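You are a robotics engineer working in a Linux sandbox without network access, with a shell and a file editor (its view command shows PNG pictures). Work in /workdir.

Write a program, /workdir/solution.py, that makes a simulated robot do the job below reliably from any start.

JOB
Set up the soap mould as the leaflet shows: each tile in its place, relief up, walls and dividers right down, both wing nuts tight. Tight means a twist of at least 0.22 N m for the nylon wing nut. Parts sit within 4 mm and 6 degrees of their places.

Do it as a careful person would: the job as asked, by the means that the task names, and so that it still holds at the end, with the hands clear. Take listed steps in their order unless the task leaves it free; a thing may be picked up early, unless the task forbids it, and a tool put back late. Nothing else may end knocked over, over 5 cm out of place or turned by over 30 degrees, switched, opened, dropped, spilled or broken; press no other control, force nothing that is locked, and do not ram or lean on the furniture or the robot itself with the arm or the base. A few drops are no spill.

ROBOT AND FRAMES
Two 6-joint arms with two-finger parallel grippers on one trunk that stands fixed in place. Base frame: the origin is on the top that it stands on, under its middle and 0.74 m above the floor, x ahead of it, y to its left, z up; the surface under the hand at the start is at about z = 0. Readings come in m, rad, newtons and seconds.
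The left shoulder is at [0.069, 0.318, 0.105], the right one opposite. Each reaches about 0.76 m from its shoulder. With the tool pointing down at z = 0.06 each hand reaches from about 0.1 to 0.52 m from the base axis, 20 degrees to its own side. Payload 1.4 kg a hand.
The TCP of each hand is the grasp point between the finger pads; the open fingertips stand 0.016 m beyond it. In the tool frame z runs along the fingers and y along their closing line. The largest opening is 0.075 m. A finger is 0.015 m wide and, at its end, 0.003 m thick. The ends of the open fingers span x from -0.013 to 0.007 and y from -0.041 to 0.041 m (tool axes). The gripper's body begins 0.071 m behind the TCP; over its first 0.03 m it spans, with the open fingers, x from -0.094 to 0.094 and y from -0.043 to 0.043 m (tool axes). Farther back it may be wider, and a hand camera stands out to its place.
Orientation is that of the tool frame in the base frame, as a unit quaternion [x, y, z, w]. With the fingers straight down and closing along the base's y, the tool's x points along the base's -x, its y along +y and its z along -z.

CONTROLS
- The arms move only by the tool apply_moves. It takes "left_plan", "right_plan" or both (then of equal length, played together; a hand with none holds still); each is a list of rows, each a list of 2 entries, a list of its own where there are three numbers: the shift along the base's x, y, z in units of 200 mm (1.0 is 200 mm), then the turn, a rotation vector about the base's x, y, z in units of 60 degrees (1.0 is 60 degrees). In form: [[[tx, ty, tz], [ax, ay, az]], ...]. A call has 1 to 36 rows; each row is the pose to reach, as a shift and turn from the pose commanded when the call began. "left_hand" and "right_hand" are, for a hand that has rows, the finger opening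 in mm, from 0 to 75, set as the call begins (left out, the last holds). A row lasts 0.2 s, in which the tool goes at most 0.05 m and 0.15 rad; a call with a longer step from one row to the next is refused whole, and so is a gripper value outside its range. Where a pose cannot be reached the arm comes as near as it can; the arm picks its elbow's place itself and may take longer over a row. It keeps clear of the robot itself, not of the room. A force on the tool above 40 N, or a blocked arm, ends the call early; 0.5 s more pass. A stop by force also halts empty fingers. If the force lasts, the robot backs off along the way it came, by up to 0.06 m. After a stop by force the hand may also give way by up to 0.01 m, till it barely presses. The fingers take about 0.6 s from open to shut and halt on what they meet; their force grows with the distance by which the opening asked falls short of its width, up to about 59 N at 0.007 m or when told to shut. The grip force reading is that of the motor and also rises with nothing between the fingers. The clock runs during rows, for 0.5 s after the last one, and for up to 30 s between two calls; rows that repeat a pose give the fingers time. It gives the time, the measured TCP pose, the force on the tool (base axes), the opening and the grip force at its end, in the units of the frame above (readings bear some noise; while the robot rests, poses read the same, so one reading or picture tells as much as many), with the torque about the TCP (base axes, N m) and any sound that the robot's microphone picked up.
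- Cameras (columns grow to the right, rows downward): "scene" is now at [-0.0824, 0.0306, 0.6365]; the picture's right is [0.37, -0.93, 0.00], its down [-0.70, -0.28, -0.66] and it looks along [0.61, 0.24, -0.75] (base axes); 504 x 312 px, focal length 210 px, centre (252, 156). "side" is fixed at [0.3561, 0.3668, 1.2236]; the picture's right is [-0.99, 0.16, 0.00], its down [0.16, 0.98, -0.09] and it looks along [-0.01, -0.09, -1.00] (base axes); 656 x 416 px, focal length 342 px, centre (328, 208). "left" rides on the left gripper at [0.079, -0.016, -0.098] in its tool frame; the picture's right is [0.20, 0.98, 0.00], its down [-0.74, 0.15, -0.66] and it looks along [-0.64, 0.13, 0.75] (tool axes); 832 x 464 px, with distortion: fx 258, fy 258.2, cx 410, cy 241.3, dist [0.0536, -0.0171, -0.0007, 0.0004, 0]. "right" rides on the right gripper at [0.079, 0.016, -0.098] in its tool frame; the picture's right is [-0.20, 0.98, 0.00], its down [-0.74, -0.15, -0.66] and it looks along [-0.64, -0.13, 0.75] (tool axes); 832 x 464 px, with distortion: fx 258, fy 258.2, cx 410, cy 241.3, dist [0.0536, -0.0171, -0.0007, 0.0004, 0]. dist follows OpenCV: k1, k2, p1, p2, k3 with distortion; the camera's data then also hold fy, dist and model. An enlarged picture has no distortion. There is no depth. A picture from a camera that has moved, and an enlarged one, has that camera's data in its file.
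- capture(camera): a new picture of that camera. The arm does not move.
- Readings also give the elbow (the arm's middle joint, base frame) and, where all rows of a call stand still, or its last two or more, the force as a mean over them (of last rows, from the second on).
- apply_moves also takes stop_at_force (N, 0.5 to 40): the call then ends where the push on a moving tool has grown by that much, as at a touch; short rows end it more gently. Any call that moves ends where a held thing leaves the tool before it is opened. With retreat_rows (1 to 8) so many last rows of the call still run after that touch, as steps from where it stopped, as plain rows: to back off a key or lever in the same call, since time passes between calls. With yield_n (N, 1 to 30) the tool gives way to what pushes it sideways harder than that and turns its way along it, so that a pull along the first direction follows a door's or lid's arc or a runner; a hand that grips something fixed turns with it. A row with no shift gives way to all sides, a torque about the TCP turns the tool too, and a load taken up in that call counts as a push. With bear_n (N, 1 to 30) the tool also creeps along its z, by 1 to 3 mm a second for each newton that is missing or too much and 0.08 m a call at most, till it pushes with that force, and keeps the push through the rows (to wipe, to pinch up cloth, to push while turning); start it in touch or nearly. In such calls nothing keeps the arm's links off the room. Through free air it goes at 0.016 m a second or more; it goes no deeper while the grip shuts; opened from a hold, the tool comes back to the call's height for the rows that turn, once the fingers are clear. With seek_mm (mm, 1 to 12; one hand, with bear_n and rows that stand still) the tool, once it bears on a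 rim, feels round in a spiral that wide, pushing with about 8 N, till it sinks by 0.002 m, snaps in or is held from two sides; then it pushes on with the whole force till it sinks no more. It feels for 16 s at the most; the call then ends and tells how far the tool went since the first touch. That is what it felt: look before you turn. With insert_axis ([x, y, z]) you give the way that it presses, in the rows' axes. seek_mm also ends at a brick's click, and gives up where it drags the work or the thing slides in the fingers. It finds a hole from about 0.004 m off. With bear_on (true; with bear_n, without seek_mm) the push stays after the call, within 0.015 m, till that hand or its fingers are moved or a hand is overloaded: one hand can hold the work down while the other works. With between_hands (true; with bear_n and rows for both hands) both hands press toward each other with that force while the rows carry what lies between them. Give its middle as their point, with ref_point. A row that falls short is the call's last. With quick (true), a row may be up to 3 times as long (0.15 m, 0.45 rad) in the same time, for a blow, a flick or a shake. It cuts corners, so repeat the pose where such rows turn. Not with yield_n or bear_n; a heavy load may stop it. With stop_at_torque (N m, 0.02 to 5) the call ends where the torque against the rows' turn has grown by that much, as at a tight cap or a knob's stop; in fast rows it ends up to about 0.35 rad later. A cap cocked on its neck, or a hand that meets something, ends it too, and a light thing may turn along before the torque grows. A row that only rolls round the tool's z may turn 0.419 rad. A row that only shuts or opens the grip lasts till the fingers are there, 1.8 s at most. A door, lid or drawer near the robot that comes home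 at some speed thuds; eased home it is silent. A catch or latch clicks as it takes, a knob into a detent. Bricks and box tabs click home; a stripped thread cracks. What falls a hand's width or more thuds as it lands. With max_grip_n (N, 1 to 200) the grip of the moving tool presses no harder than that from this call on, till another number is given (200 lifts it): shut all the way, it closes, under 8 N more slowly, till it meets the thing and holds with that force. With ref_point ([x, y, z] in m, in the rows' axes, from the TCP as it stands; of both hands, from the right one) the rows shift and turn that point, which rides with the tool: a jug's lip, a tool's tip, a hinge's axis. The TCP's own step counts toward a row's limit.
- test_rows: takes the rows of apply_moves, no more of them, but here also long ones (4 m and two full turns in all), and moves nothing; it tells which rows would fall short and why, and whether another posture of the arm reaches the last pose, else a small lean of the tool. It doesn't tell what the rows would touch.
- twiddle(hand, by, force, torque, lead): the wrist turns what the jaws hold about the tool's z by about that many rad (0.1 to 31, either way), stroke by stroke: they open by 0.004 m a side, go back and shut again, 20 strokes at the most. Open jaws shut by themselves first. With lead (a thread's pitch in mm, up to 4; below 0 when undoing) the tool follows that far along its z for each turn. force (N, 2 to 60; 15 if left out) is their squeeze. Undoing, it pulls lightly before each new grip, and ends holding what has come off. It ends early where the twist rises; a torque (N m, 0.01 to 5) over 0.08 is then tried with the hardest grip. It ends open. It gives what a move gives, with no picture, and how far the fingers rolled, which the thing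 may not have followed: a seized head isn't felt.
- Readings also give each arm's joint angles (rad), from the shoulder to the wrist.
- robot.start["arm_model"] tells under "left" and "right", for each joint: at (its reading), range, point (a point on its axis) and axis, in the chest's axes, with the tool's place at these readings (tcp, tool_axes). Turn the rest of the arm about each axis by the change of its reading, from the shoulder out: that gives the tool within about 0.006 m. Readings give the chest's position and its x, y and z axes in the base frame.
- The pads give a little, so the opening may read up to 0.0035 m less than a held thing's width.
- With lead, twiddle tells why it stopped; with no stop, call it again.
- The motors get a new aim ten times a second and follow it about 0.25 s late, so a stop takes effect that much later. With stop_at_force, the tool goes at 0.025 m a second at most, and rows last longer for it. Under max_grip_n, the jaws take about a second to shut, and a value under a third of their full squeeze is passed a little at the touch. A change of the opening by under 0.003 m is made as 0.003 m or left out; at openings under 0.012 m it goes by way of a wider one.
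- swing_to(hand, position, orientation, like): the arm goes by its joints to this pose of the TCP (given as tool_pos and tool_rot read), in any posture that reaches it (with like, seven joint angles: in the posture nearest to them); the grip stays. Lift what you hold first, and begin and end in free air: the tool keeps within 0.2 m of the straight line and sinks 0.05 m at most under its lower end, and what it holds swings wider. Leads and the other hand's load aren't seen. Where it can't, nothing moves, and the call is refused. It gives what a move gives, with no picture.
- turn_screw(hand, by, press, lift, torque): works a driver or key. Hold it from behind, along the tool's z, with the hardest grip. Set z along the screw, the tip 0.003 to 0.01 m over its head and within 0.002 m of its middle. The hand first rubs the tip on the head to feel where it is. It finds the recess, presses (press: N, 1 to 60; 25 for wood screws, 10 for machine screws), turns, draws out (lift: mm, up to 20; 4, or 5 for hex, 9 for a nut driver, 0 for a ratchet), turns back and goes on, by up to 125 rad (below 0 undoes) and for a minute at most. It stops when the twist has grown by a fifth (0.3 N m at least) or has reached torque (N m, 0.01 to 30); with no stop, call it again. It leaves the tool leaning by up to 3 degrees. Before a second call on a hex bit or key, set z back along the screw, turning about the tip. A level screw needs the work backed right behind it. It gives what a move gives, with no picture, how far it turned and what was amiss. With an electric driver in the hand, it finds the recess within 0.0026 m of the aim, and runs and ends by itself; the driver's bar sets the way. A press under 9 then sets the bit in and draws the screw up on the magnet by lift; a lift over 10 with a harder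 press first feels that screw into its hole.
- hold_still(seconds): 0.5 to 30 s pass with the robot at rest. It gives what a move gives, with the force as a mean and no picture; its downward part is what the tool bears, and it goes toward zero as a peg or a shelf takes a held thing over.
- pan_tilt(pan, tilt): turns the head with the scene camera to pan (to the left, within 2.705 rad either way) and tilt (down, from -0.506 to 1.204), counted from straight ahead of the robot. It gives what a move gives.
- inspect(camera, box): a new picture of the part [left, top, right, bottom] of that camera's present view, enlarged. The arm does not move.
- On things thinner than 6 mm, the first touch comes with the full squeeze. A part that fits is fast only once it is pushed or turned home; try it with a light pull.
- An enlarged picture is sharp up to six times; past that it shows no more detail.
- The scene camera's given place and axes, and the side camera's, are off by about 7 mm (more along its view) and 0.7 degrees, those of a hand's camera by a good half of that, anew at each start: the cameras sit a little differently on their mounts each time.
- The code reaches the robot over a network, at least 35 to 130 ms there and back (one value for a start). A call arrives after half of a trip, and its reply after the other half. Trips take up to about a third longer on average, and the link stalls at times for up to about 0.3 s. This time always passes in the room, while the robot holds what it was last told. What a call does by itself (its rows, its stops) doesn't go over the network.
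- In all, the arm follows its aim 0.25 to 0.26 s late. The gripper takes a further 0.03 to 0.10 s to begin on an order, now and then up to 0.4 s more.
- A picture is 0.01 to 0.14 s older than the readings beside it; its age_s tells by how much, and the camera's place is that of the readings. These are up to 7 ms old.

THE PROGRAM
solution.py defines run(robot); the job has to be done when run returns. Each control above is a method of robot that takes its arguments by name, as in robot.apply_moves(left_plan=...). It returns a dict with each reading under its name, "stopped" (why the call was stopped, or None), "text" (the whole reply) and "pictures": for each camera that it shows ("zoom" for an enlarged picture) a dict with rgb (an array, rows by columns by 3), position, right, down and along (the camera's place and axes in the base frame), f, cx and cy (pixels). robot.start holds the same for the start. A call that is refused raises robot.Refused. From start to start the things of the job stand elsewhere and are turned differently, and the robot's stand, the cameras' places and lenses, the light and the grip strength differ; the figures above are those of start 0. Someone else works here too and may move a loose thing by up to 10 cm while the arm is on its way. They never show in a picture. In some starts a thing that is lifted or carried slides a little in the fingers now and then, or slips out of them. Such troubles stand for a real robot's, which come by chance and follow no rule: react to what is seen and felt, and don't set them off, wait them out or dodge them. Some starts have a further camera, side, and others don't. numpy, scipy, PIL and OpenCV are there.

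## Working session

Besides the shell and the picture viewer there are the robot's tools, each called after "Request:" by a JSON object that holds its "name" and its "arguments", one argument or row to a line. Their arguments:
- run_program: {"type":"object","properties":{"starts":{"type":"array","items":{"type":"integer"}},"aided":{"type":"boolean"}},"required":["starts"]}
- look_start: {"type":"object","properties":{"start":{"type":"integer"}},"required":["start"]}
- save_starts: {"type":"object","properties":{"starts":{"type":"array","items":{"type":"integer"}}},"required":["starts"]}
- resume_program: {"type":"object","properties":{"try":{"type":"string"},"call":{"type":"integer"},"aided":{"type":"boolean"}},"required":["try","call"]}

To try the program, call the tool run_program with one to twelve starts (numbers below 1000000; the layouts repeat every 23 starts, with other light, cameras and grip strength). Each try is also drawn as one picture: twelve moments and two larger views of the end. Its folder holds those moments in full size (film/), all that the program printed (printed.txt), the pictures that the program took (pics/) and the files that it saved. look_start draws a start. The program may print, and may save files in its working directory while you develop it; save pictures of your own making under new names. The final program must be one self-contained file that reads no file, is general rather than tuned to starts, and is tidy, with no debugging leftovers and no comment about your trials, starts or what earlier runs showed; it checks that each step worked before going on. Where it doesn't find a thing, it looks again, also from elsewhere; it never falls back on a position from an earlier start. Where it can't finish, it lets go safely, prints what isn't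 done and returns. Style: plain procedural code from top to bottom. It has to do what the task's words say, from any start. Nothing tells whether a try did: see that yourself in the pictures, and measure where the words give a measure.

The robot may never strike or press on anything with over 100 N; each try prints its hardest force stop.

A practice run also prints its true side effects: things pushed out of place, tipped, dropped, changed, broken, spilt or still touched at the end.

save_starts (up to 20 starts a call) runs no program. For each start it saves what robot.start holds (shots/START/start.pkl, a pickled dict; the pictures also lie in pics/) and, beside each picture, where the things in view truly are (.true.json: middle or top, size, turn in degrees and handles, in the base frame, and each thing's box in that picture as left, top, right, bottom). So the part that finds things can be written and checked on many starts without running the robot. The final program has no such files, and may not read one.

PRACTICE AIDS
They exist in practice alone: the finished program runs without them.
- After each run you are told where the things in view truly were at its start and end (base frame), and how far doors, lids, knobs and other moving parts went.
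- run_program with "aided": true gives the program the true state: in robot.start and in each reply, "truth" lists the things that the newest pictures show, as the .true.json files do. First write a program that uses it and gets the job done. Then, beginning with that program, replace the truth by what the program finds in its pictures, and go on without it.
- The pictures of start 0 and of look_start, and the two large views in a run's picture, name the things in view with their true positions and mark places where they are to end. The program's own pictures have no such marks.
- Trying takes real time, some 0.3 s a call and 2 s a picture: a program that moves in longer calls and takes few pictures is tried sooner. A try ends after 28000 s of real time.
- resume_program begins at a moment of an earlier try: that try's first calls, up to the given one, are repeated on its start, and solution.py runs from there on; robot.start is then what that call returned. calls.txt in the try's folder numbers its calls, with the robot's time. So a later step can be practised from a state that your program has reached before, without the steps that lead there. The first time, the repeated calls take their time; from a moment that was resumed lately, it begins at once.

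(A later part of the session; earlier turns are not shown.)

View /workdir/runs/070_start153/film.png

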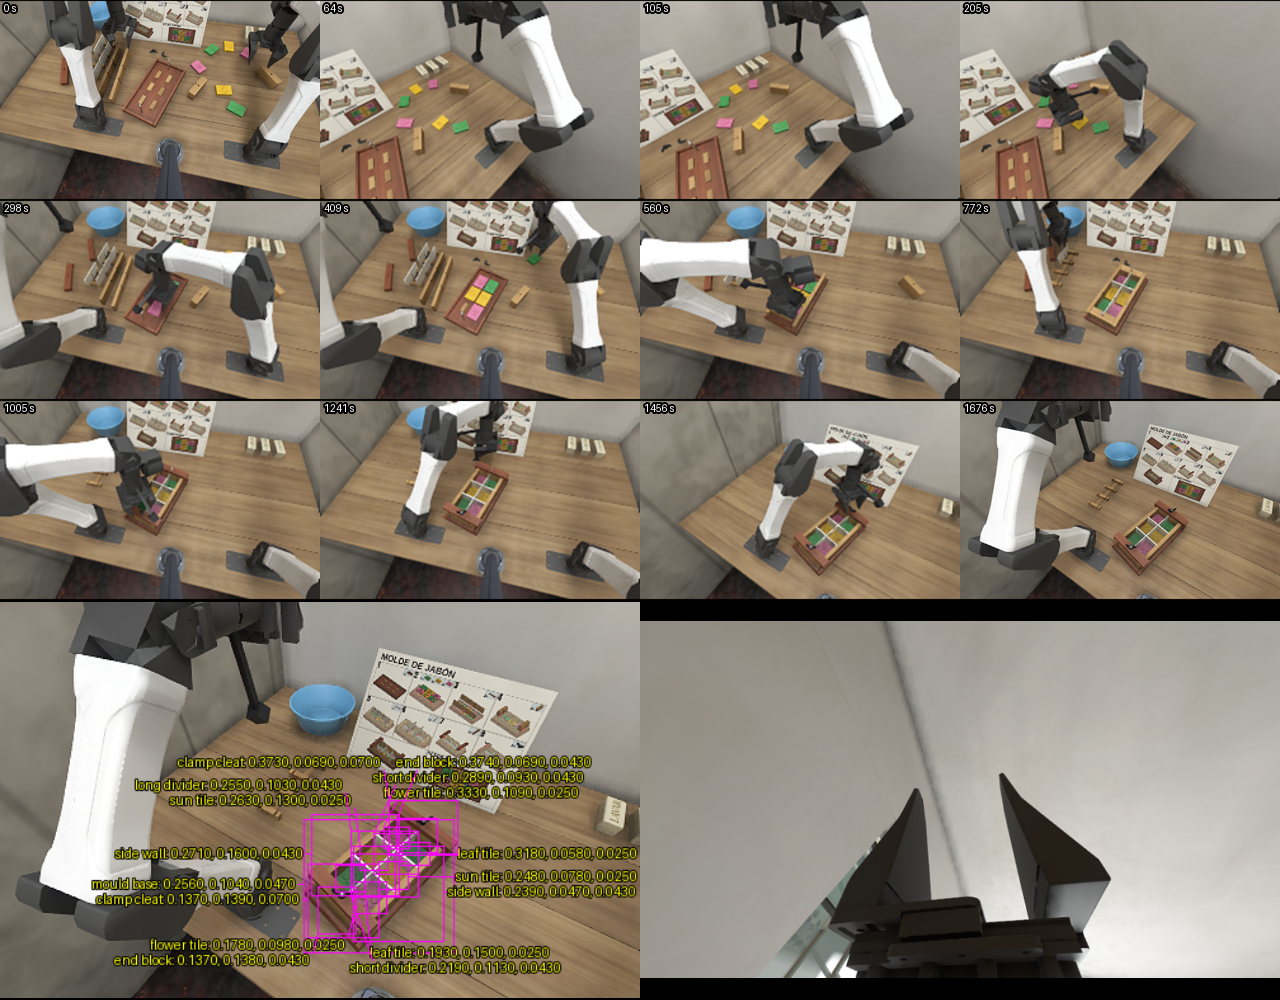

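```bash
cd /workdir && ls runs/070_start153/pics | head -30; ls shots/3 shots/3/pics; cat shots/3/pics/000_scene.true.json | head -c 1500; echo; ls -d runs/* | wc -l; ls dev
```

```text
000_left.json
000_left.png
000_right.json
000_right.png
000_scene.json
000_scene.png
000_side.json
000_side.png
007_zoom.json
007_zoom.png
008_zoom.json
008_zoom.png
009_zoom.json
009_zoom.png
010_zoom.json
010_zoom.png
012_zoom.json
012_zoom.png
013_zoom.json
013_zoom.png
014_zoom.json
014_zoom.png
015_zoom.json
015_zoom.png
019_zoom.json
019_zoom.png
020_zoom.json
020_zoom.png
021_zoom.json
021_zoom.png
shots/3:
pics
start.pkl

shots/3/pics:
000_left.json
000_left.png
000_left.true.json
000_right.json
000_right.png
000_right.true.json
000_scene.json
000_scene.png
000_scene.true.json
000_side.json
000_side.png
000_side.true.json
{"time_s": 0.0, "things": [{"name": "mould base", "centre": [0.27, 0.163, 0.047], "size": [0.304, 0.156, 0.094], "yaw": -2.0, "tilt": 0, "foot_top_z": [0.0, 0.094], "box": [182, 99, 266, 206]}, {"name": "flower tile", "centre": [0.385, 0.013, 0.007], "size": [0.067, 0.047, 0.015], "yaw": 0.0, "tilt": 0, "foot_top_z": [0.0, 0.015], "box": [276, 119, 294, 141]}, {"name": "sun tile", "centre": [0.489, -0.07, 0.007], "size": [0.067, 0.047, 0.015], "yaw": 13.0, "tilt": 0, "foot_top_z": [0.0, 0.015], "box": [306, 100, 324, 118]}, {"name": "leaf tile", "centre": [0.332, -0.167, 0.007], "size": [0.067, 0.047, 0.015], "yaw": 36.0, "tilt": 0, "foot_top_z": [0.0, 0.015], "box": [330, 142, 357, 168]}, {"name": "leaf tile", "centre": [0.506, 0.082, 0.007], "size": [0.067, 0.047, 0.015], "yaw": -15.0, "tilt": 0, "foot_top_z": [0.0, 0.015], "box": [260, 88, 281, 107]}, {"name": "sun tile", "centre": [0.389, -0.069, 0.007], "size": [0.067, 0.047, 0.015], "yaw": 62.0, "tilt": 0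, "foot_top_z": [0.0, 0.015], "box": [298, 122, 325, 145]}, {"name": "flower tile", "centre": [0.667, -0.067, 0.007], "size": [0.067, 0.047, 0.015], "yaw": 150.0, "tilt": 0, "foot_top_z": [0.0, 0.015], "box": [308, 64, 330, 81]}, {"name": "long divider", "centre": [0.368, 0.52, 0.03], "size": [0.223, 0.004, 0.05], "yaw": 2.0, "tilt": 0, "foot_top_z": [0.005, 0.055], "box": [108, 116, 116, 131]}, {"name": "side wall", "centre": [0.37, 0.38, 0.025], "size": [0.28, 0.014, 0.05], "yaw": -3.0, "tilt": 0, "foot_top_z": [0.0, 
151
a.png
b.png
basic.py
build.sh
bundle.py
cal1.py
cal2.py
cal2_25.pkl
cal2_35.pkl
cal3.py
dbg.py
e1.py
e2.py
e3.py
ed.py
err.txt
exp1.py
exp2.py
exp3.py
exp4.py
exp5.py
exp6.py
exp7.py
exp8.py
exp9.py
f.py
g.py
g1.py
g2.py
geo1.py
geo2.pkl
geo2.py
geo3.py
geo4.py
geo5.pkl
geo5.py
geo6.py
h1.py
k1.py
k2.py
k3.py
k4.py
k5.py
k6.py
kin.py
kin0.py
lay.py
layouts.json
lf.py
lib.py
lm.py
m.py
mont.py
n1.py
n2.py
n3.py
n4.py
nut1.py
nut2.py
nut3.py
nut4.py
nut5.py
nutx.py
o1.txt
o2.txt
off1.py
off2.py
off3.py
p1.py
p2.py
p3.py
p4.py
p5.py
p6.py
q1.py
q2.py
q3.py
q4.py
r1.py
r2.py
r3.py
r4.py
r5.py
r6.py
r7.py
r8.py
r9.py
rack.py
s1.py
s2.py
s_all.sh
scene_m0.png
scene_m1.png
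snap.py
src_018
src_034
src_044
src_045b
src_050
src_052
src_054
src_056
src_057
src_068
src_070
st.py
st2.py
stat.py
state_0698.pkl
sum.sh
t.py
tr.sh
trace.py
vision.py
w.py
wrap.py
x.py
x_cleat.py
x_flip.py
x_now.py
x_one.py
x_quit.py
```

```bash
cd /workdir && cat src/6_looking.py
```

```text
# ---------------------------------------------------------------- looking

def turn_head(job, pan, tilt):
    pan, tilt = float(pan), float(min(tilt, 1.2))
    if np.abs(np.subtract(job["now"]["head pan, tilt"], (pan, tilt))).max() > 0.02:
        note(job, job["robot"].pan_tilt(pan=pan, tilt=tilt))


def head_camera(job):
    """Roughly where the head's camera is, reckoned from where it was at the start."""
    (pan, tilt), pivot = job["now"]["head pan, tilt"], np.array([-0.16, 0, 0])
    position = pivot + rz(pan - job["first pan"]) @ (job["lens"]["head"]["position"] - pivot)
    return pose(rz(pan - np.pi / 2) @ rx(-np.pi / 2 - tilt), position)


def enlarged(job, camera, box):
    reply = job["robot"].inspect(camera="scene" if camera == "head" else camera, box=[int(b) for b in box])
    return reply["pictures"]["zoom"]


def view_of(job, camera, picture):
    view = make_view(picture, camera, job["mount"][camera])
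    view.update(source=camera, reading=view["reported"] if camera == "head" else joints(job, camera))
    if camera == "head":
        job["head"] = job["stand"]["head"] @ view["reported"]
    return view


def pixels(job, camera, points):
    """Where points show in a camera's whole picture, as shares of its width and height."""
    lens = job["lens"][camera]
    seen = apply(inv(head_camera(job) if camera == "head" else tool(job, camera) @ job["mount"][camera]), points)
    uv = [lens["cx"], lens["cy"]] + lens["f"] * seen[:, :2] / np.maximum(seen[:, 2:], 0.01)
    return uv / lens["rgb"].shape[1::-1]


def face(job, points):
    if (np.abs(pixels(job, "head", points) - 0.5) > 0.45).any():
        x, y, z = points.mean(0)
        turn_head(job, np.arctan2(y, x + 0.16), np.arctan2(0.63 - z, np.hypot(x + 0.16, y) - 0.08))


def look(job, camera, points):
    """A picture from the head or a hand, enlarged so that the points fill it."""
    uv, size = np.clip(pixels(job, camera, points), 0, 1), job["lens"][camera]["rgb"].shape[1::-1]
    half = np.clip(np.ptp(uv, axis=0).max() * 1.08 + 0.03, 1 / 6, 1) / 2
    centre = np.clip((uv.min(0) + uv.max(0)) / 2, half, 1 - half)
    return view_of(job, camera, enlarged(job, camera, np.r_[(centre - half) * size, (centre + half) * size]))


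def outline(job, name, T=None, margin=0.0):
    box = SHAPES[job["kind"][name]]["box"] + np.outer([-1, 1], [margin, margin, margin])
    return apply(job["poses"][name] if T is None else T, corners_of(box))


def link_masks(job, arm):
    foot = job["stand"]["head"] @ pose(p=arm_foot(arm))
    frames = job["stand"][arm] @ links(arm, joints(job, arm) + job["joint_error"][arm])
    return [("bench", mask, T) for mask, T in zip([FOOT_MASK, LINK_MASK, LINK_MASK, WRIST_MASK], [foot, *frames])]


def bench_scene(job):
    return [(name, SHAPES[job["kind"][name]], np.eye(4)) for name in job["poses"]]


def scene_now(job):
    """All that may show in a picture, as (body, shape, pose on the body), and the bodies' poses."""
    poses = dict(job["poses"], bench=np.eye(4), head=job["head"], **{arm: tool(job, arm) for arm in ARMS})
    if job["held"]:
        poses[job["held"]["name"]] = poses[job["held"]["arm"]] @ job["held"]["in_hand"]
    scene = bench_scene(job)
    for arm in ARMS:
        scene += [(arm, FINGER_MASKS[k], shift(0, k * opening(job, arm) / 2, 0)) for k in (-1, 1)]
        scene += [(arm, HAND_MASK, np.eye(4))] + link_masks(job, arm)
    return scene, poses


def kept(job, view):
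    """Makes a view independent of the robot's later moves: it gets a body of its own, and the arms as they stood."""
    scene, poses = scene_now(job)
    old, new = view["body"], f"{view['body']} at {job['now']['time']} {view['centre']}"
    robot = [(new, solid, local) if name == old else ("bench", solid, poses[name] @ local)
             for name, solid, local in scene[len(bench_scene(job)):]]
    return dict(view, body=new, pose=poses[old], **{"only here": robot})


def poses_with(job, views):
    return dict(job["poses"], bench=np.eye(4), **{view["body"]: view["pose"] for view in views})


def belief(job, name, poses):
    """What is known of a body's pose before a picture is fitted."""
    T, kind, held = poses[name], job["kind"].get(name), job["held"]
    if name in ARMS or name == "head":
        return prior(name, None, T, *((1.5, 0.3) if name in ARMS else (0.8, 0.1)))
    if held and held["name"] == name:
        slide, in_hand = 0.3 if held["checked"] else 3, inv(poses[held["arm"]]) @ T
        if kind == "nut":
            return prior(name, held["arm"], in_hand, (0.3, slide, slide), (5, 1.5, 12), in_hand @ shift(0, 0, 0.015))
        return prior(name, held["arm"], in_hand, (slide, 0.3, slide), (0.4, 4, 0.4), shift(-0.004, 0, 0.002))
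    if name in job["placed"]:
        seat, on_base = job["placed"][name], inv(poses["base"]) @ T
        swung = rz(heading(on_base))
        if kind == "nut":
            return prior(name, "base", pose(swung, np.r_[seat[:2, 3], on_base[2, 3]]), (0.3, 0.3, 3), (2, 2, 10))
        if kind == "cleat":
            return prior(name, "base", pose(swung, seat[:3, 3]), (0.3, 0.3, 0.5), (0.5, 0.3, 5))
        slack = (0.3, 0.3, 0.5) if kind == "block" else (0.5, 0.6, 0.5)
        return prior(name, "base", nearest_alike(kind, seat, on_base), slack, (0.5, 0.3, 1))
    flat, gap = levelled(kind, T)
    if lies_flat(kind, T):
        return prior(name, None, flat, (8, 8, 0.3), (2, 10, 10), pose(rz(heading(T)), flat[:3, 3]))
    if gap < 0.0025:
        return prior(name, None, flat, (8, 8, 0.2), (0.15, 0.15, 5))
    return prior(name, None, T, (8, 8, 1.5), (3, 3, 5))


def shows(job, result, name):
    """How well a part's edges were found. A glossy nut never shows all of them, nor does a cleat."""
    return min(result["share"][name] / {"nut": 0.75, "cleat": 0.88}.get(job["kind"][name], 1), 1)


def mould(job):
    return ["base"] + list(job["placed"])


def adopt(job, result, names, arm=None):
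    """Takes fitted poses over, and with them where the arm's hand truly is."""
    job["poses"].update({name: result["poses"][name] for name in names})
    if arm:
        seen = joints_for(job, arm, result["poses"][arm])[0]
        job["joint_error"][arm] = job["joint_error"][arm] + seen - joints(job, arm)
    if job["held"] and job["held"]["name"] in names:
        job["held"]["in_hand"] = inv(result["poses"][job["held"]["arm"]]) @ result["poses"][job["held"]["name"]]


def probe(view, scene, poses, name, spots):
    """The colours at rows of spots (mm) on a part, for the rows that are wholly in view."""
    camera = poses[view["body"]] @ view["mount"]
    points = apply(inv(camera) @ poses[name], spots.reshape(-1, 3) / 1000)
    uv = project(view, points)
    placed = [(body, solid, poses[body] @ local) for body, solid, local in scene + view.get("only here", [])]
    depth = cast(camera[:3, 3], rays_of(view, camera, uv), placed)[0]
    shown = (depth > points[:, 2] - 0.001) & (uv > 0).all(1) & (uv < view["size"]).all(1)
    return opponent(sample(view["rgb"], uv)).reshape(spots.shape)[shown.reshape(spots.shape[:2]).all(1)]


def flanked(spots, beside):
    """Each spot (mm) in a row with a point to either side of it."""
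    return np.array(spots)[:, None] + np.array([[0], [-1], [1]]) * np.array(beside)[..., None, :]


# Spots in a part's grooves, slots or recess, which look different from what lies beside them.
GROOVE_PROBES = [(y, z) for y in (-5.5, -3.8) for z in (0, 50)] * 2 + [(-7, z) for z in (12, 20, 30, 38)]
QUADRANTS = np.array([(i, k, 0) for i in (-1, 1) for k in (-1, 1)])
MARKS = {"wall": flanked([(x, y, z) for x in (-GROOVE_X, GROOVE_X) for y, z in GROOVE_PROBES], [8, 0, 0]),
         "block": flanked([(y - 8, 0, z) for y, z in GROOVE_PROBES], [0, 8, 0]),
         "long divider": flanked([(x, y, z) for x in (-GROOVE_X, GROOVE_X)
                                  for y in (-2, 2) for z in (30, 35, 40, 45)], [8, 0, 0]),
         "short divider": flanked([(0, y, z) for y in (-2, 2) for z in (5, 10, 15, 20)], [8, 0, 0]),
         **dict.fromkeys(TILES, flanked(QUADRANTS * [20.3, 8.3, 0], QUADRANTS * [5.5, -5.5, 0]))}


def marks_seen(view, scene, poses, name, kind):
    """How plainly a part's marks show where its pose puts them."""
    colour = probe(view, scene, poses, name, MARKS[kind])
    return (np.minimum(norm(colour[:, :1] - colour[:, 1:]).min(1), 0.4) - 0.12).sum()


def right_way_round(views, scene, poses, name, kind):
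    """The part's pose, flipped if its marks are on the other side. A divider that stands is taken to be upright."""
    options = [poses[name], poses[name] @ flipped(kind)]
    if kind not in MARKS:
        return options[0]
    seen = [sum(marks_seen(view, scene, dict(poses, **{name: T}), name, kind) for view in views) for T in options]
    return options[np.argmax([marks + 0.8 * (kind in DIVIDERS and T[2, 2] > 0.9) for marks, T in zip(seen, options)])]


# ---------------------------------------------------------------- finding things on the bench

# How each material differs from the bench in the picture (see opponent): lit from above, and in the shade.
TINTS = {"table": [(0, 0, 0), (-0.45, 0, 0.02)], "red": [(-0.15, 0.52, -0.07), (-0.8, 0.68, 0.19)],
         "pine": [(0.23, 0.04, 0.19), (-0.45, 0.21, 0.33)], "white": [(0.56, -0.43, -0.42), (0, -0.3, -0.31)],
         "pink": [(0.35, 0.87, -1.0), (-0.39, 1.0, -0.85)], "yellow": [(0.19, 0.03, 1.64), (-0.57, 0.19, 1.85)],
         "green": [(-0.02, -2.0, 0.53), (-0.74, -1.6, 0.68)], "black": [(-0.9, -0.38, -0.5), (-1.4, -0.25, -0.3)],
         "room": [(0.2, -1.9, -1.0), (-0.5, -1.5, -0.9)]}
VANTAGES = [(None, -0.4), (None, 0.55), ("left", 0.85), ("right", -0.75)]
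RACK_TOP, RACK_SLOTS = 0.005, {"long divider": [(0, -0.024)], "short divider": [(-0.07, 0.024), (0.07, 0.024)]}
Q_ASIDE = np.array([0.75, 0.35, 1.0, 0.9, np.pi / 2, 0.0])


def camera_of(view):
    return view["pose"] @ view["mount"]


def silhouettes(job, view, scene, material=None):
    mask, poses = np.zeros(view["rgb"].shape[:2], np.uint8), poses_with(job, [view])
    for name, solid, local in scene:
        for box, m in zip(solid["boxes"], solid["material"]):
            points = apply(inv(camera_of(view)) @ poses[name] @ local, corners_of(box))
            if material in (None, m) and points[:, 2].max() > 0.05:
                ahead, behind = points[points[:, 2] > 0.03, None], points[points[:, 2] <= 0.03]
                cuts = ahead + (behind - ahead) * (0.03 - ahead[..., 2:]) / (behind - ahead)[..., 2:]
                points = np.vstack([*ahead, *cuts])
                cv2.fillConvexPoly(mask, cv2.convexHull(np.round(project(view, points)).astype(np.int32)), 1)
    return cv2.dilate(mask, np.ones((3, 3))) > 0


def with_materials(job, view):
    """Adds to a view the material that each pixel shows, judged against the bench's colour and nearby brightness."""
    if view["source"] not in job["bench colour"]:
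        xy = cells(*(((0.12, -0.4), (0.52, 0.3)) if view["source"] == "head" else BENCH), 0.01)
        xy = xy[free_of_clutter(job["clutter"], xy) > 0.02]
        uv = project(view, apply(inv(camera_of(view)), np.c_[xy, np.zeros(len(xy))]))
        hidden = sample(silhouettes(job, view, bench_scene(job) + view["only here"]).astype(np.float32), uv) > 0
        shown = ((uv > 0) & (uv < view["size"])).all(1) & ~hidden
        if shown.sum() > 30:
            job["bench colour"][view["source"]] = np.median(sample(view["rgb"], uv[shown]), 0)
    colour = opponent(view["rgb"] * ALBEDO[0] / job["bench colour"].get(view["source"], ALBEDO[0]))
    colour -= opponent(ALBEDO[0])
    tints, weights, light = np.float32(list(TINTS.values())), np.float32([0.25, 1, 1]), 0
    centres = tints.reshape(-1, 3) * weights
    for _ in range(2):
        colour[..., 0] -= light
        nearest = ((centres ** 2).sum(1) - 2 * (colour * weights) @ centres.T).argmin(2) // 2
        bench = np.float32(nearest == 0)
        light = cv2.blur(colour[..., 0] * bench, (101, 101)) / (cv2.blur(bench, (101, 101)) + 0.02)
    view.update(material=np.uint8([MATERIALS.index(m) for m in TINTS])[nearest],
                lit=colour[..., 0] > tints[..., 0].mean(1)[nearest])
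    return view


def wide_view(job, vantage):
    """The head's whole picture at twice its size, with one arm held aside or both at rest."""
    aside, pan = vantage
    for arm in ARMS:
        if arm != aside:
            rest(job, arm)
    if aside:
        travel(job, aside, Q_ASIDE)
    turn_head(job, pan, 0.85)
    h, w = np.array(job["lens"]["head"]["rgb"].shape[:2]) // 2
    quarters = [[enlarged(job, "head", (x, y, x + w, y + h)) for x in (0, w)] for y in (0, h)]
    rgb = np.vstack([np.hstack([quarter["rgb"] for quarter in row]) for row in quarters])
    return with_materials(job, kept(job, view_of(job, "head", dict(quarters[0][0], rgb=rgb))))


def cells(low, high, size):
    return np.stack(np.meshgrid(*[np.arange(a, b, size) for a, b in zip(low, high)], indexing="ij"), -1)


def from_above(xy, placed):
    """The height and the material of what lies over each cell."""
    depth, material, _ = cast(np.array([0, 0, 8.0]), np.c_[xy.reshape(-1, 2) / 8, -np.ones(xy.size // 2)], placed)
    return (8 - depth).reshape(xy.shape[:2]), material.reshape(xy.shape[:2])


def template(kind, T):
    """Points on a part's upper side, points inside it and points just around it, as it lies at T."""
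    solid = SHAPES[kind]
    low, high = apply(T, solid["points"]).min(0) - 0.008, apply(T, solid["points"]).max(0) + 0.008
    xy = cells(low[:2], high[:2], 0.0013)
    height, material = from_above(xy, [(kind, solid, T)])
    hit, own = (height > 0).astype(np.uint8), material == solid["material"][0]
    top = np.c_[xy[own], height[own]]
    around = xy[cv2.dilate(hit, np.ones((11, 11))) > cv2.dilate(hit, np.ones((5, 5)))]
    top, around = (points[np.linspace(0, len(points) - 1, 47).astype(int)] for points in (top, around))
    inside = top[::2] * [1, 1, 0.6 if kind != "nut" else 1]
    return top, inside, np.c_[around, np.full(len(around), np.median(top[:, 2]))]


def candidates(job, view, kind, R):
    """Likely poses of a part that is turned by R, on the bench or in the rack, judged by the materials in a view."""
    rng = np.random.default_rng(0)
    scene, camera, m = bench_scene(job), camera_of(view), SHAPES[kind]["material"][0]
    robot = silhouettes(job, view, view["only here"])
    own = (view["material"] == m) & ~silhouettes(job, view, scene, m) & ~(robot & (MATERIALS[m] in ("white", "black")))
    lit = own & (view["lit"] | (kind == "nut"))
    doubt = 0.35 * (robot | silhouettes(job, view, scene))
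    around = lit if kind != "nut" else (view["material"] != MATERIALS.index("table")) & (doubt == 0) | own
    maps = np.dstack([np.maximum(lit, doubt), np.maximum(own, doubt), around]).astype(np.float32)
    T = shift(0, 0, RACK_TOP * (kind in DIVIDERS and R[2, 2] == 1)) @ resting(kind, R)
    groups = template(kind, T)
    points, group = np.vstack(groups), np.repeat([0, 1, 2], [len(g) for g in groups])
    weights = np.array([0.6, 0.4, -0.8])[group] / np.bincount(group)[group]
    rays = rays_of(view, camera, np.argwhere(lit)[:, ::-1])
    xy = camera[:2, 3] + rays[:, :2] * (np.median(groups[0][:, 2]) - camera[2, 3]) / np.minimum(rays[:, 2:], -0.01)
    xy = xy[(xy > BENCH[0]).all(1) & (xy < BENCH[1]).all(1) & (free_of_clutter(job["clutter"], xy) > 0)]
    if not len(xy):
        return []
    radius = norm(points[:, :2]).max()
    spacing = 0.012 if kind == "base" else 0.005
    xy = rng.permutation(xy[np.unique(np.round(xy / spacing), axis=0, return_index=True)[1]])[:1500]
    yaws = np.arange(0, 2 * np.pi if kind == "nut" else np.pi, min(0.012 / radius, 0.3))
    d = np.c_[np.repeat(xy, len(yaws), 0), np.tile(yaws, len(xy))]

    def scores(d, blur):
        c, s = np.cos(d[:, 2:]), np.sin(d[:, 2:])
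        x, y, z = points.T
        world = np.stack(np.broadcast_arrays(d[:, :1] + c * x - s * y, d[:, 1:2] + s * x + c * y, z), -1)
        uv = project(view, (np.float32(world) - np.float32(camera[:3, 3])) @ np.float32(camera[:3, :3]))
        values = sample(cv2.GaussianBlur(maps, (0, 0), blur), uv)[:, np.arange(len(points)), group]
        return np.where(((uv > 0) & (uv < view["size"])).all(2), values, 0.3) @ weights

    def distinct(d, score, count):
        keep = []
        for k in np.argsort(-score)[:3000]:
            gaps = np.abs(d[keep] - d[k]) if keep else np.ones((1, 3))
            swung = radius * np.abs(np.sin(gaps[:, 2] / (1 + (kind == "nut"))))
            if (norm(gaps[:, :2]) + swung).min() > 0.006 + 0.12 * radius:
                keep.append(k)
                if len(keep) == count:
                    break
        return d[keep], score[keep]

    d, score = distinct(d, np.concatenate([scores(part, 1.5) for part in np.array_split(d, len(d) // 15000 + 1)]), 30)
    for size in (0.005, 0.003, 0.002, 0.001):
        trials = d[:, None] + np.r_[np.zeros((1, 3)), rng.normal(size=(60, 3))] * [size, size, size / radius]
        score = scores(trials.reshape(-1, 3), 0.8).reshape(len(d), -1)
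        d, score = trials[np.arange(len(d)), score.argmax(1)], score.max(1)
    return [(value, pose(rz(yaw), (x, y, 0)) @ T) for (x, y, yaw), value in zip(*distinct(d, score, 4))]


def rack_slots(job, kind):
    """The free places in the rack for a part."""
    slots = [job["poses"]["rack"] @ shift(x, y, RACK_TOP)
             for x, y in RACK_SLOTS.get(kind, []) if "rack" in job["poses"]]
    return [T for T in slots if all(norm(T[:3, 3] - other[:3, 3]) > 0.02 for other in job["poses"].values())]


def rule_out(job, kind, T):
    job["in vain"].append((kind, apply(T, middle(kind)), job["setbacks"]))


def ruled_out(job, kind, T):
    """Whether a part of this kind has lately been sought in vain at that place."""
    return any(kind == other and norm(apply(T, middle(kind)) - place) < 0.025 and job["setbacks"] < when + 3
               for other, place, when in job["in vain"])


def spot(job, views, name, turns):
    """Looks for a part in views of the head. Gives how well the best pose fits (0 to 1) and that pose."""
    kind = job["kind"][name]
    found = [(score, T, view) for view in views for R in turns
             for score, T in candidates(job, view, kind, R) if not ruled_out(job, kind, T)]
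    found = [(0.85, T, view) for T in rack_slots(job, kind) for view in views] + sorted(found, key=lambda f: -f[0])[:5]
    best = 0, None
    for score, T, view in found:
        if score < max(0.25, 2 * best[0] - 0.95):
            continue
        scene, poses = bench_scene(job) + [(name, SHAPES[kind], np.eye(4))], dict(poses_with(job, [view]), **{name: T})
        poses = search([view], scene, poses, [name], {name}, (2.5, 2.5, 0),
                       (0, 0, 0.15 / norm(np.ptp(SHAPES[kind]["box"], axis=0)) * 1.5))
        result = fit([view], scene, poses, [belief(job, name, poses)], {name}, (4, 3), 3.0)
        merit = (score + shows(job, result, name)) / 2
        if merit > best[0]:
            best = merit, right_way_round([view], scene, result["poses"], name, kind)
    return best


def foreign_cells(job, views):
    """The bench's cells, those that show something which is not part of the job, and those that show bare."""
    xy = cells(*BENCH, CELL)
    foreign, bare = np.zeros((2,) + xy.shape[:2], bool)
    for view in views:
        known = silhouettes(job, view, bench_scene(job) + view["only here"])
        odd = np.isin(view["material"], [MATERIALS.index(m) for m in ("white", "black", "room")])
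        uv = project(view, apply(inv(camera_of(view)), np.dstack([xy, np.zeros(xy.shape[:2])])))
        inside = ((uv > 0) & (uv < view["size"] - 1)).all(2) & (sample(known.astype(np.float32), uv) == 0)
        foreign |= inside & (sample(odd.astype(np.float32), uv) > 0.5)
        bare |= inside & (sample((view["material"] == 0).astype(np.float32), uv) > 0.5)
    return xy, foreign & ~bare & ((xy[..., 0] > 0.48) | (np.abs(xy[..., 1]) > 0.42)), bare


def map_clutter(job, views, tall_area):
    """Maps the signed distance to the bench's edges and the tall things on it. Boxes in the walls and the low things.

    A thing counts as tall if it hides more of the bench than tall_area, or reaches beyond the map's sides."""
    xy, foreign, bare = foreign_cells(job, views)
    back = xy[..., 0] > xy[bare.sum(1) > 12, 0, 0].max() - 0.02
    patches = cv2.morphologyEx(np.uint8(foreign & ~back), cv2.MORPH_OPEN, np.ones((3, 3)))
    count, labels = cv2.connectedComponents(patches)
    tall, job["low things"] = foreign & back, []
    for patch in (labels == k for k in range(1, count)):
        if patch.sum() * CELL ** 2 > tall_area or patch[:, [0, -1]].any():
            tall |= patch
        elif patch.sum() * CELL ** 2 > 0.0025:
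            (x, y), (length, width), angle = cv2.minAreaRect(np.float32(xy[patch]))
            half = [length / 2 - 0.002, width / 2 - 0.002, 0.04]
            job["low things"].append(block_at(pose(rz(np.radians(angle)), (x, y, 0)), np.outer([-1, 1], half)))
    labels = cv2.connectedComponents(1 - cv2.morphologyEx(np.uint8(tall), cv2.MORPH_CLOSE, np.ones((9, 9))))[1]
    free = (labels == labels[40, 180]).astype(np.uint8)
    sides = xy[(free == 0) & (xy[..., 0] > 0.12) & (xy[..., 0] < 0.48), 1]
    right, left = sides[sides < -0.4].max(initial=BENCH[0, 1]), sides[sides > 0.4].min(initial=BENCH[1, 1])
    job["walls"] = [block_at(pose(), [[-1, low, 0], [1, high, 1]]) for low, high in ((-2, right), (left, 2))]
    inside, outside = (cv2.distanceTransform(mask, cv2.DIST_L2, 5) for mask in (free, 1 - free))
    job["clutter"] = CELL * (inside - outside).clip(-250, 250)


SURE, LIKELY = 0.78, 0.65


def survey(job, names, views):
    """Finds the named parts anew. Adds to the views, from one side after another, till all of them show well."""
    merits = dict.fromkeys(names, 0)
    for name in names:
        job["poses"].pop(name, None)
    for count, usual, enough in ((2, True, SURE), (4, True, SURE), (4, False, LIKELY)):
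        wanted = [name for name in names if merits[name] < enough]
        if wanted:
            views += [wide_view(job, vantage) for vantage in VANTAGES[len(views):count]]
        for name in wanted:
            turns, usual_turns = rest_turns(job["kind"][name]), 4 if job["kind"][name] == "nut" else 1
            best = job["poses"].pop(name, None)
            merit, T = spot(job, views, name, turns[:usual_turns] if usual else turns[usual_turns:])
            if merit > max(merits[name], 0.5):
                merits[name], best = merit, T
            if best is not None:
                job["poses"][name] = best
    return merits
```

```bash
cd /workdir && cat dev/lf.py | head -40; cat runs/070_start153/pics/012_zoom.json; python - <<'E'
import glob,re,json,numpy as np,cv2
runs={}
for r in sorted(glob.glob('runs/*_start*')):
    s=int(r.split('start')[1])
    if glob.glob(r+'/pics/015_zoom.png') and int(r[5:8])>=50: runs[s%23]=r
print(len(runs),runs)
E
```

```text
exec(open('/workdir/dev/lib.py').read())
import re
runs={}
for d in sorted(glob.glob('runs/0*_start*')):
    s=int(d.split('start')[1])
    if os.path.exists(d+'/pics/012_zoom.png') and int(d[5:8])>=30: runs[s%23]=d
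ims=[]
print(sorted(runs))
for l in range(23):
    best=None
    files=[f'shots/{l}/pics/000_scene.json']
    if l in runs: files+=sorted(glob.glob(runs[l]+'/pics/0[01]*_zoom.json'))[:8]
    for f in files:
        j=json.load(open(f)); im=np.array(Image.open(f[:-4]+'png').convert('RGB'))
        o=opponent(im.astype(np.float32))
        # leaflet panel: far pink pixels
        cam=camera_pose(j); uv=np.argwhere((o[...,1]>0.55)&(o[...,2]<-0.3))[:,::-1]
        if not len(uv): continue
        r=np.c_[(uv-[j['cx'],j['cy']])/j['f'],np.ones(len(uv))]@cam[:3,:3].T
        xy=cam[:2,3]+r[:,:2]*(-cam[2,3]/np.minimum(r[:,2:],-.01))
        tiles=[T[:2,3] for k,T in truth_of(l) if k=='flower']
        far=(xy[:,0]>0.55)&(np.min([norm(xy-t) for t in tiles],0)>0.07)&(xy[:,0]<1.0)
        if far.sum()>3 and (best is None or far.sum()>best[0]):
            u=uv[far]; c=u[np.argsort(xy[far,0])[:max(far.sum()//2,1)]].mean(0)
            h=int(j['f']*0.13)
            p=np.pad(im,((h,h),(h,h),(0,0)))[int(c[1]):int(c[1])+2*h,int(c[0]):int(c[0])+2*h]
            best=far.sum(),cv2.resize(p,(200,200),interpolation=cv2.INTER_CUBIC)
    im=best[1] if best else np.zeros((200,200,3),np.uint8)
    cv2.putText(im,str(l),(3,18),0,0.6,(255,0,0),2); ims.append(im)
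sheet(ims,6)
{"position": [-0.0887, 0.0437, 0.6369], "right": [0.5222, -0.8529, 0.0], "down": [-0.6402, -0.3919, -0.6607], "along": [0.5635, 0.345, -0.7506], "f": 505.2, "cx": 504.0, "cy": 312.0, "age_s": 0.03}23 {10: 'runs/069_start148', 11: 'runs/069_start149', 13: 'runs/070_start151', 14: 'runs/070_start152', 15: 'runs/070_start153', 16: 'runs/070_start154', 17: 'runs/070_start155', 20: 'runs/065_start135', 21: 'runs/064_start136', 22: 'runs/068_start183', 0: 'runs/068_start184', 2: 'runs/065_start140', 3: 'runs/068_start164', 4: 'runs/065_start142', 6: 'runs/068_start144', 7: 'runs/069_start145', 8: 'runs/069_start146', 9: 'runs/069_start147', 12: 'runs/057_start127', 18: 'runs/070_start156', 19: 'runs/064_start134', 1: 'runs/064_start139', 5: 'runs/068_start143'}
```

```bash
cd /workdir && python dev/lf.py && ls -la dev/a.png
```

```text
[0, 1, 2, 3, 4, 5, 6, 7, 8, 9, 10, 11, 12, 13, 14, 15, 16, 17, 18, 19, 20, 21, 22]
-rw-r--r-- 1 agent agent 1005161 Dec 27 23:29 dev/a.png
```

View /workdir/dev/a.png

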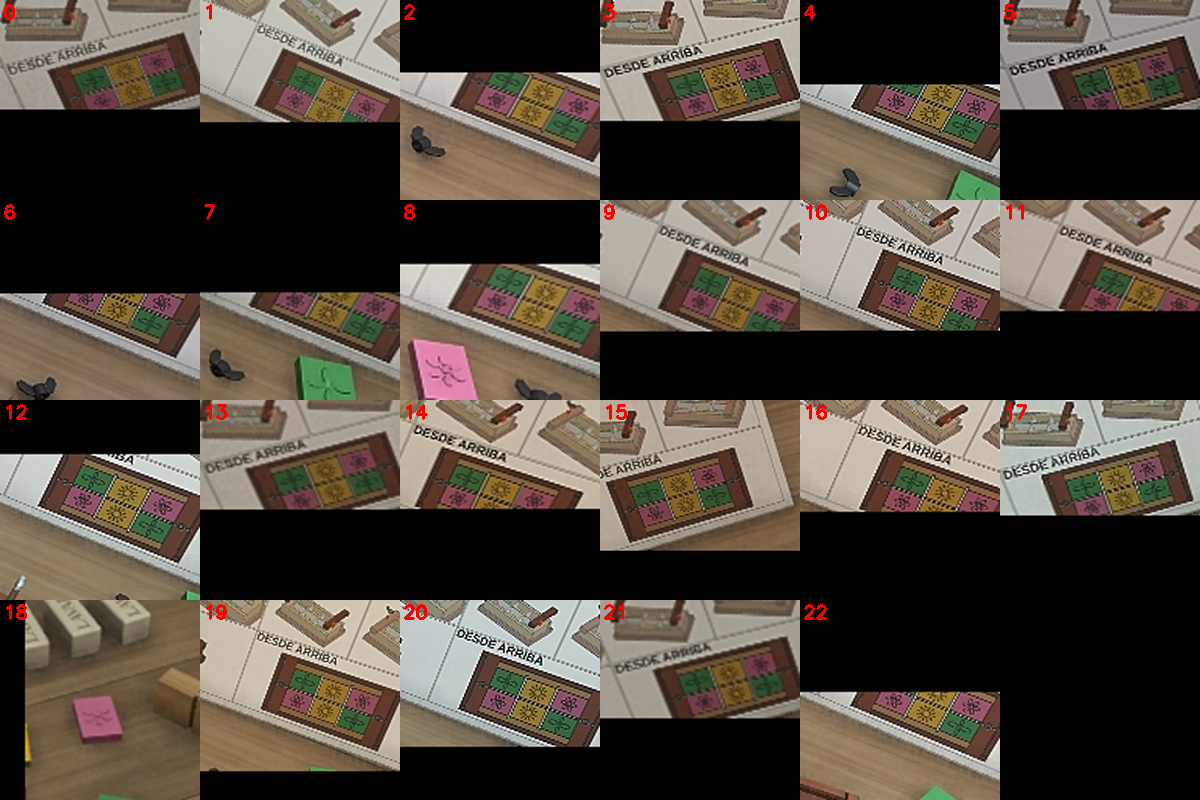

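View /workdir/runs/070_start156/film/11_1651s.png

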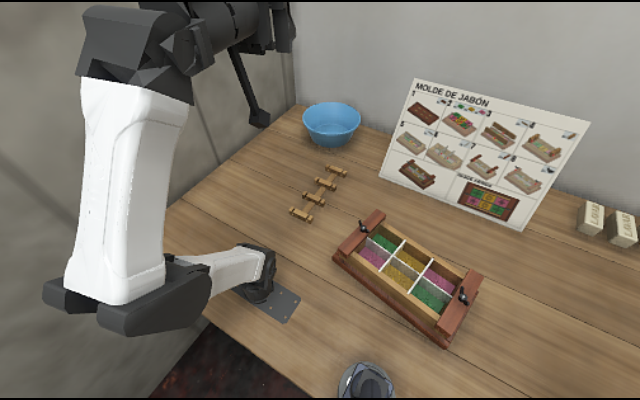

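Request:
{"name": "run_program", "arguments": {
  "starts": [157,158,159,162,163,165]
}}

```text
start 157: the program ran to its end; ended at 1736 s after 1032 calls; force stops 0; side effects: none; picture: runs/071_start157/film.png
truly, at the start (base frame, m): mould base middle [0.326, 0.229, 0.047], turned -91.0 degrees; flower tile middle [0.312, 0.007, 0.007], turned -28.0 degrees; sun tile middle [0.548, -0.047, 0.007], turned -1.0 degrees; leaf tile middle [0.373, -0.127, 0.007], turned 6.0 degrees; leaf tile middle [0.517, 0.051, 0.007], turned -71.0 degrees; sun tile middle [0.418, -0.056, 0.007], turned -10.0 degrees; flower tile middle [0.529, -0.17, 0.007], turned 57.0 degrees; long divider middle [0.393, 0.508, 0.03], turned -2.0 degrees; side wall middle [0.341, 0.411, 0.025], turned -2.0 degrees; end block middle [0.293, -0.115, 0.025], turned 14.0 degrees; short divider middle [0.324, 0.558, 0.03], turned -2.0 degrees; clamp cleat middle [0.347, 0.726, 0.012], turned -179.0 degrees; side wall middle [0.428, 0.457, 0.025], turned 4.0 degrees; end block middle [0.154, 0.042, 0.025], turned 97.0 degrees; short divider middle [0.464, 0.554, 0.03], turned -2.0 degrees; clamp cleat middle [0.474, 0.677, 0.012], turned 39.0 degrees
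truly, at the end (base frame, m): mould base middle [0.325, 0.229, 0.047], turned -91.0 degrees; flower tile middle [0.299, 0.302, 0.025], turned -91.0 degrees; sun tile middle [0.351, 0.229, 0.025], turned 89.0 degrees; leaf tile middle [0.297, 0.156, 0.025], turned 89.0 degrees; leaf tile middle [0.352, 0.302, 0.025], turned 89.0 degrees; sun tile middle [0.298, 0.229, 0.025], turned -91.0 degrees; flower tile middle [0.35, 0.156, 0.025], turned 89.0 degrees; long divider middle [0.325, 0.228, 0.043], turned 89.0 degrees; side wall middle [0.266, 0.23, 0.043], turned 89.0 degrees; end block middle [0.326, 0.351, 0.043], turned 89.0 degrees; short divider middle [0.324, 0.192, 0.043], turned -1.0 degrees; clamp cleat middle [0.326, 0.352, 0.07], turned 89.0 degrees; side wall middle [0.383, 0.228, 0.043], turned -91.0 degrees; end block middle [0.322, 0.106, 0.043], turned -91.0 degrees; short divider middle [0.326, 0.265, 0.043], turned -1.0 degrees; clamp cleat middle [0.323, 0.106, 0.07], turned 89.0 degrees
Setback: a wall stands too far in for the end block
The mould is set up.

start 158: the program ran to its end; ended at 1582 s after 914 calls; force stops 0; side effects: none; picture: runs/071_start158/film.png
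truly, at the start (base frame, m): mould base middle [0.336, 0.113, 0.047], turned -92.0 degrees; flower tile middle [0.252, -0.147, 0.007], turned 68.0 degrees; sun tile middle [0.523, -0.21, 0.007], turned 7.0 degrees; leaf tile middle [0.429, -0.24, 0.007], turned 178.0 degrees; leaf tile middle [0.503, -0.029, 0.007], turned 27.0 degrees; sun tile middle [0.406, -0.16, 0.007], turned -25.0 degrees; flower tile middle [0.619, -0.145, 0.007], turned 170.0 degrees; long divider middle [0.353, 0.422, 0.03], turned 0.0 degrees; side wall middle [0.314, 0.295, 0.025], turned 2.0 degrees; end block middle [0.39, -0.401, 0.025], turned 57.0 degrees; short divider middle [0.283, 0.47, 0.03], turned 0.0 degrees; clamp cleat middle [0.23, 0.601, 0.012], turned 110.0 degrees; side wall middle [0.406, 0.344, 0.025], turned -3.0 degrees; end block middle [0.121, -0.082, 0.025], turned -34.0 degrees; short divider middle [0.423, 0.469, 0.03], turned 0.0 degrees; clamp cleat middle [0.438, 0.54, 0.012], turned -90.0 degrees
truly, at the end (base frame, m): mould base middle [0.334, 0.114, 0.047], turned -92.0 degrees; flower tile middle [0.309, 0.188, 0.025], turned 88.0 degrees; sun tile middle [0.307, 0.115, 0.025], turned 89.0 degrees; leaf tile middle [0.304, 0.042, 0.025], turned -92.0 degrees; leaf tile middle [0.362, 0.187, 0.025], turned 88.0 degrees; sun tile middle [0.36, 0.113, 0.025], turned -91.0 degrees; flower tile middle [0.358, 0.04, 0.025], turned -92.0 degrees; long divider middle [0.334, 0.113, 0.043], turned -92.0 degrees; side wall middle [0.275, 0.116, 0.043], turned 88.0 degrees; end block middle [0.33, -0.009, 0.043], turned -90.0 degrees; short divider middle [0.334, 0.15, 0.043], turned -2.0 degrees; clamp cleat middle [0.337, 0.237, 0.07], turned 88.0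 degrees; side wall middle [0.392, 0.112, 0.043], turned -92.0 degrees; end block middle [0.338, 0.238, 0.043], turned 89.0 degrees; short divider middle [0.332, 0.077, 0.043], turned -2.0 degrees; clamp cleat middle [0.33, -0.008, 0.07], turned -91.0 degrees
The mould is set up.

start 159: the program ran to its end; ended at 1548 s after 879 calls; force stops 0; side effects: none; picture: runs/071_start159/film.png
truly, at the start (base frame, m): mould base middle [0.219, 0.131, 0.047], turned 96.0 degrees; flower tile middle [0.409, -0.057, 0.007], turned -5.0 degrees; sun tile middle [0.593, -0.139, 0.007], turned -2.0 degrees; leaf tile middle [0.382, -0.239, 0.007], turned -20.0 degrees; leaf tile middle [0.515, -0.053, 0.007], turned -14.0 degrees; sun tile middle [0.495, -0.141, 0.007], turned 157.0 degrees; flower tile middle [0.45, -0.331, 0.007], turned 169.0 degrees; long divider middle [0.395, 0.429, 0.03], turned -2.0 degrees; side wall middle [0.393, 0.326, 0.025], turned -1.0 degrees; end block middle [0.201, -0.206, 0.025], turned 62.0 degrees; short divider middle [0.326, 0.479, 0.03], turned -2.0 degrees; clamp cleat middle [0.169, 0.519, 0.012], turned -91.0 degrees; side wall middle [0.408, 0.38, 0.025], turned -1.0 degrees; end block middle [0.323, -0.115, 0.025], turned 167.0 degrees; short divider middle [0.466, 0.475, 0.03], turned -2.0 degrees; clamp cleat middle [0.485, 0.556, 0.012], turned -72.0 degrees
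truly, at the end (base frame, m): mould base middle [0.219, 0.131, 0.047], turned 96.0 degrees; flower tile middle [0.184, 0.201, 0.025], turned -84.0 degrees; sun tile middle [0.245, 0.134, 0.025], turned 96.0 degrees; leaf tile middle [0.2, 0.055, 0.025], turned 96.0 degrees; leaf tile middle [0.237, 0.207, 0.025], turned 96.0 degrees; sun tile middle [0.192, 0.128, 0.025], turned -84.0 degrees; flower tile middle [0.253, 0.062, 0.025], turned -84.0 degrees; long divider middle [0.219, 0.131, 0.043], turned -84.0 degrees; side wall middle [0.277, 0.138, 0.043], turned -84.0 degrees; end block middle [0.232, 0.01, 0.043], turned -84.0 degrees; short divider middle [0.215, 0.168, 0.043], turned 7.0 degrees; clamp cleat middle [0.205, 0.252, 0.07], turned -84.0 degrees; side wall middle [0.16, 0.124, 0.043], turned 96.0 degrees; end block middle [0.206, 0.254, 0.043], turned 96.0 degrees; short divider middle [0.223, 0.094, 0.043], turned 7.0 degrees; clamp cleat middle [0.231, 0.01, 0.07], turned -84.0 degrees
Setback: the block is not where it was seen
The mould is set up.

start 162: the program ran to its end; ended at 1559 s after 913 calls; force stops 0; side effects: none; picture: runs/071_start162/film.png
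truly, at the start (base frame, m): mould base middle [0.266, -0.021, 0.047], turned 166.0 degrees; flower tile middle [0.415, -0.18, 0.007], turned 0.0 degrees; sun tile middle [0.522, -0.286, 0.007], turned 20.0 degrees; leaf tile middle [0.416, -0.323, 0.007], turned 109.0 degrees; leaf tile middle [0.497, -0.169, 0.007], turned 0.0 degrees; sun tile middle [0.259, -0.216, 0.007], turned -121.0 degrees; flower tile middle [0.62, -0.212, 0.007], turned 4.0 degrees; long divider middle [0.281, 0.316, 0.03], turned 4.0 degrees; side wall middle [0.344, 0.208, 0.025], turned -177.0 degrees; end block middle [0.24, -0.327, 0.025], turned -163.0 degrees; short divider middle [0.208, 0.359, 0.03], turned 4.0 degrees; clamp cleat middle [0.215, 0.453, 0.012], turned -114.0 degrees; side wall middle [0.344, 0.261, 0.025], turned -1.0 degrees; end block middle [0.314, -0.414, 0.025], turned -10.0 degrees; short divider middle [0.348, 0.369, 0.03], turned 4.0 degrees; clamp cleat middle [0.469, 0.544, 0.012], turned -34.0 degrees
truly, at the end (base frame, m): mould base middle [0.265, -0.021, 0.047], turned 166.0 degrees; flower tile middle [0.188, -0.03, 0.025], turned -14.0 degrees; sun tile middle [0.259, -0.047, 0.025], turned -14.0 degrees; leaf tile middle [0.201, 0.022, 0.025], turned 167.0 degrees; leaf tile middle [0.33, -0.064, 0.025], turned -14.0 degrees; sun tile middle [0.272, 0.005, 0.025], turned 166.0 degrees; flower tile middle [0.342, -0.012, 0.025], turned -13.0 degrees; long divider middle [0.265, -0.022, 0.043], turned -14.0 degrees; side wall middle [0.251, -0.078, 0.043], turned 166.0 degrees; end block middle [0.385, -0.05, 0.043], turned -13.0 degrees; short divider middle [0.3, -0.031, 0.043], turned 76.0 degrees; clamp cleat middle [0.146, 0.007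, 0.07], turned -15.0 degrees; side wall middle [0.279, 0.035, 0.043], turned -13.0 degrees; end block middle [0.145, 0.007, 0.043], turned 167.0 degrees; short divider middle [0.229, -0.013, 0.043], turned -104.0 degrees; clamp cleat middle [0.384, -0.05, 0.07], turned 166.0 degrees
The mould is set up.

start 163: the program ran to its end; ended at 1763 s after 1027 calls; force stops 0; side effects: none; picture: runs/071_start163/film.png
truly, at the start (base frame, m): mould base middle [0.234, -0.049, 0.047], turned 159.0 degrees; flower tile middle [0.346, -0.232, 0.007], turned 176.0 degrees; sun tile middle [0.51, -0.32, 0.007], turned 21.0 degrees; leaf tile middle [0.326, -0.542, 0.007], turned -146.0 degrees; leaf tile middle [0.476, -0.223, 0.007], turned -1.0 degrees; sun tile middle [0.244, -0.232, 0.007], turned 173.0 degrees; flower tile middle [0.41, -0.413, 0.007], turned -35.0 degrees; long divider middle [0.356, 0.271, 0.03], turned 0.0 degrees; side wall middle [0.376, 0.128, 0.025], turned -4.0 degrees; end block middle [0.18, -0.379, 0.025], turned -21.0 degrees; short divider middle [0.286, 0.319, 0.03], turned 0.0 degrees; clamp cleat middle [0.171, 0.406, 0.012], turned -59.0 degrees; side wall middle [0.365, 0.202, 0.025], turned -11.0 degrees; end block middle [0.53, -0.533, 0.025], turned 20.0 degrees; short divider middle [0.426, 0.319, 0.03], turned 0.0 degrees; clamp cleat middle [0.374, 0.416, 0.012], turned -82.0 degrees
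truly, at the end (base frame, m): mould base middle [0.233, -0.049, 0.047], turned 159.0 degrees; flower tile middle [0.155, -0.048, 0.025], turned 159.0 degrees; sun tile middle [0.243, -0.024, 0.025], turned -21.0 degrees; leaf tile middle [0.175, 0.002, 0.025], turned -21.0 degrees; leaf tile middle [0.292, -0.101, 0.025], turned -21.0 degrees; sun tile middle [0.223, -0.074, 0.025], turned 159.0 degrees; flower tile middle [0.311, -0.051, 0.025], turned 158.0 degrees; long divider middle [0.233, -0.05, 0.043], turned -21.0 degrees; side wall middle [0.211, -0.104, 0.043], turned 159.0 degrees; end block middle [0.119, -0.005, 0.043], turned 158.0 degrees; short divider middle [0.266, -0.064, 0.043], turned -112.0 degrees; clamp cleat middle [0.347, -0.095, 0.07], turned -22.0 degrees; side wall middle [0.254, 0.005, 0.043], turned -21.0 degrees; end block middle [0.349, -0.094, 0.043], turned -21.0 degrees; short divider middle [0.199, -0.037, 0.043], turned -111.0 degrees; clamp cleat middle [0.118, -0.005, 0.07], turned 158.0 degrees
The mould is set up.

start 165: the program ran to its end; ended at 1527 s after 906 calls; force stops 0; side effects: none; picture: runs/071_start165/film.png
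truly, at the start (base frame, m): mould base middle [0.276, 0.0, 0.047], turned 4.0 degrees; flower tile middle [0.31, -0.186, 0.007], turned 13.0 degrees; sun tile middle [0.404, -0.158, 0.007], turned -19.0 degrees; leaf tile middle [0.294, -0.449, 0.007], turned -75.0 degrees; leaf tile middle [0.519, -0.187, 0.007], turned -6.0 degrees; sun tile middle [0.357, -0.28, 0.007], turned -144.0 degrees; flower tile middle [0.546, -0.349, 0.007], turned -21.0 degrees; long divider middle [0.392, 0.316, 0.03], turned -5.0 degrees; side wall middle [0.322, 0.212, 0.025], turned -11.0 degrees; end block middle [0.177, -0.184, 0.025], turned -130.0 degrees; short divider middle [0.326, 0.37, 0.03], turned -5.0 degrees; clamp cleat middle [0.248, 0.469, 0.012], turned 56.0 degrees; side wall middle [0.38, 0.27, 0.025], turned 0.0 degrees; end block middle [0.558, -0.462, 0.025], turned -87.0 degrees; short divider middle [0.466, 0.357, 0.03], turned -5.0 degrees; clamp cleat middle [0.459, 0.498, 0.012], turned 98.0 degrees
truly, at the end (base frame, m): mould base middle [0.276, 0.0, 0.047], turned 4.0 degrees; flower tile middle [0.205, -0.031, 0.025], turned 4.0 degrees; sun tile middle [0.278, -0.027, 0.025], turned 4.0 degrees; leaf tile middle [0.201, 0.022, 0.025], turned 4.0 degrees; leaf tile middle [0.351, -0.022, 0.025], turned 4.0 degrees; sun tile middle [0.274, 0.027, 0.025], turned -176.0 degrees; flower tile middle [0.348, 0.032, 0.025], turned 4.0 degrees; long divider middle [0.276, 0.0, 0.043], turned 4.0 degrees; side wall middle [0.28, -0.059, 0.043], turned -176.0 degrees; end block middle [0.154, -0.007, 0.043], turned -176.0 degrees; short divider middle [0.239, -0.003, 0.043], turned -86.0 degrees; clamp cleat middle [0.154, -0.008, 0.07], turned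 4.0 degrees; side wall middle [0.273, 0.059, 0.043], turned 3.0 degrees; end block middle [0.399, 0.008, 0.043], turned 4.0 degrees; short divider middle [0.312, 0.002, 0.043], turned -87.0 degrees; clamp cleat middle [0.398, 0.007, 0.07], turned 3.0 degrees
The mould is set up.
```

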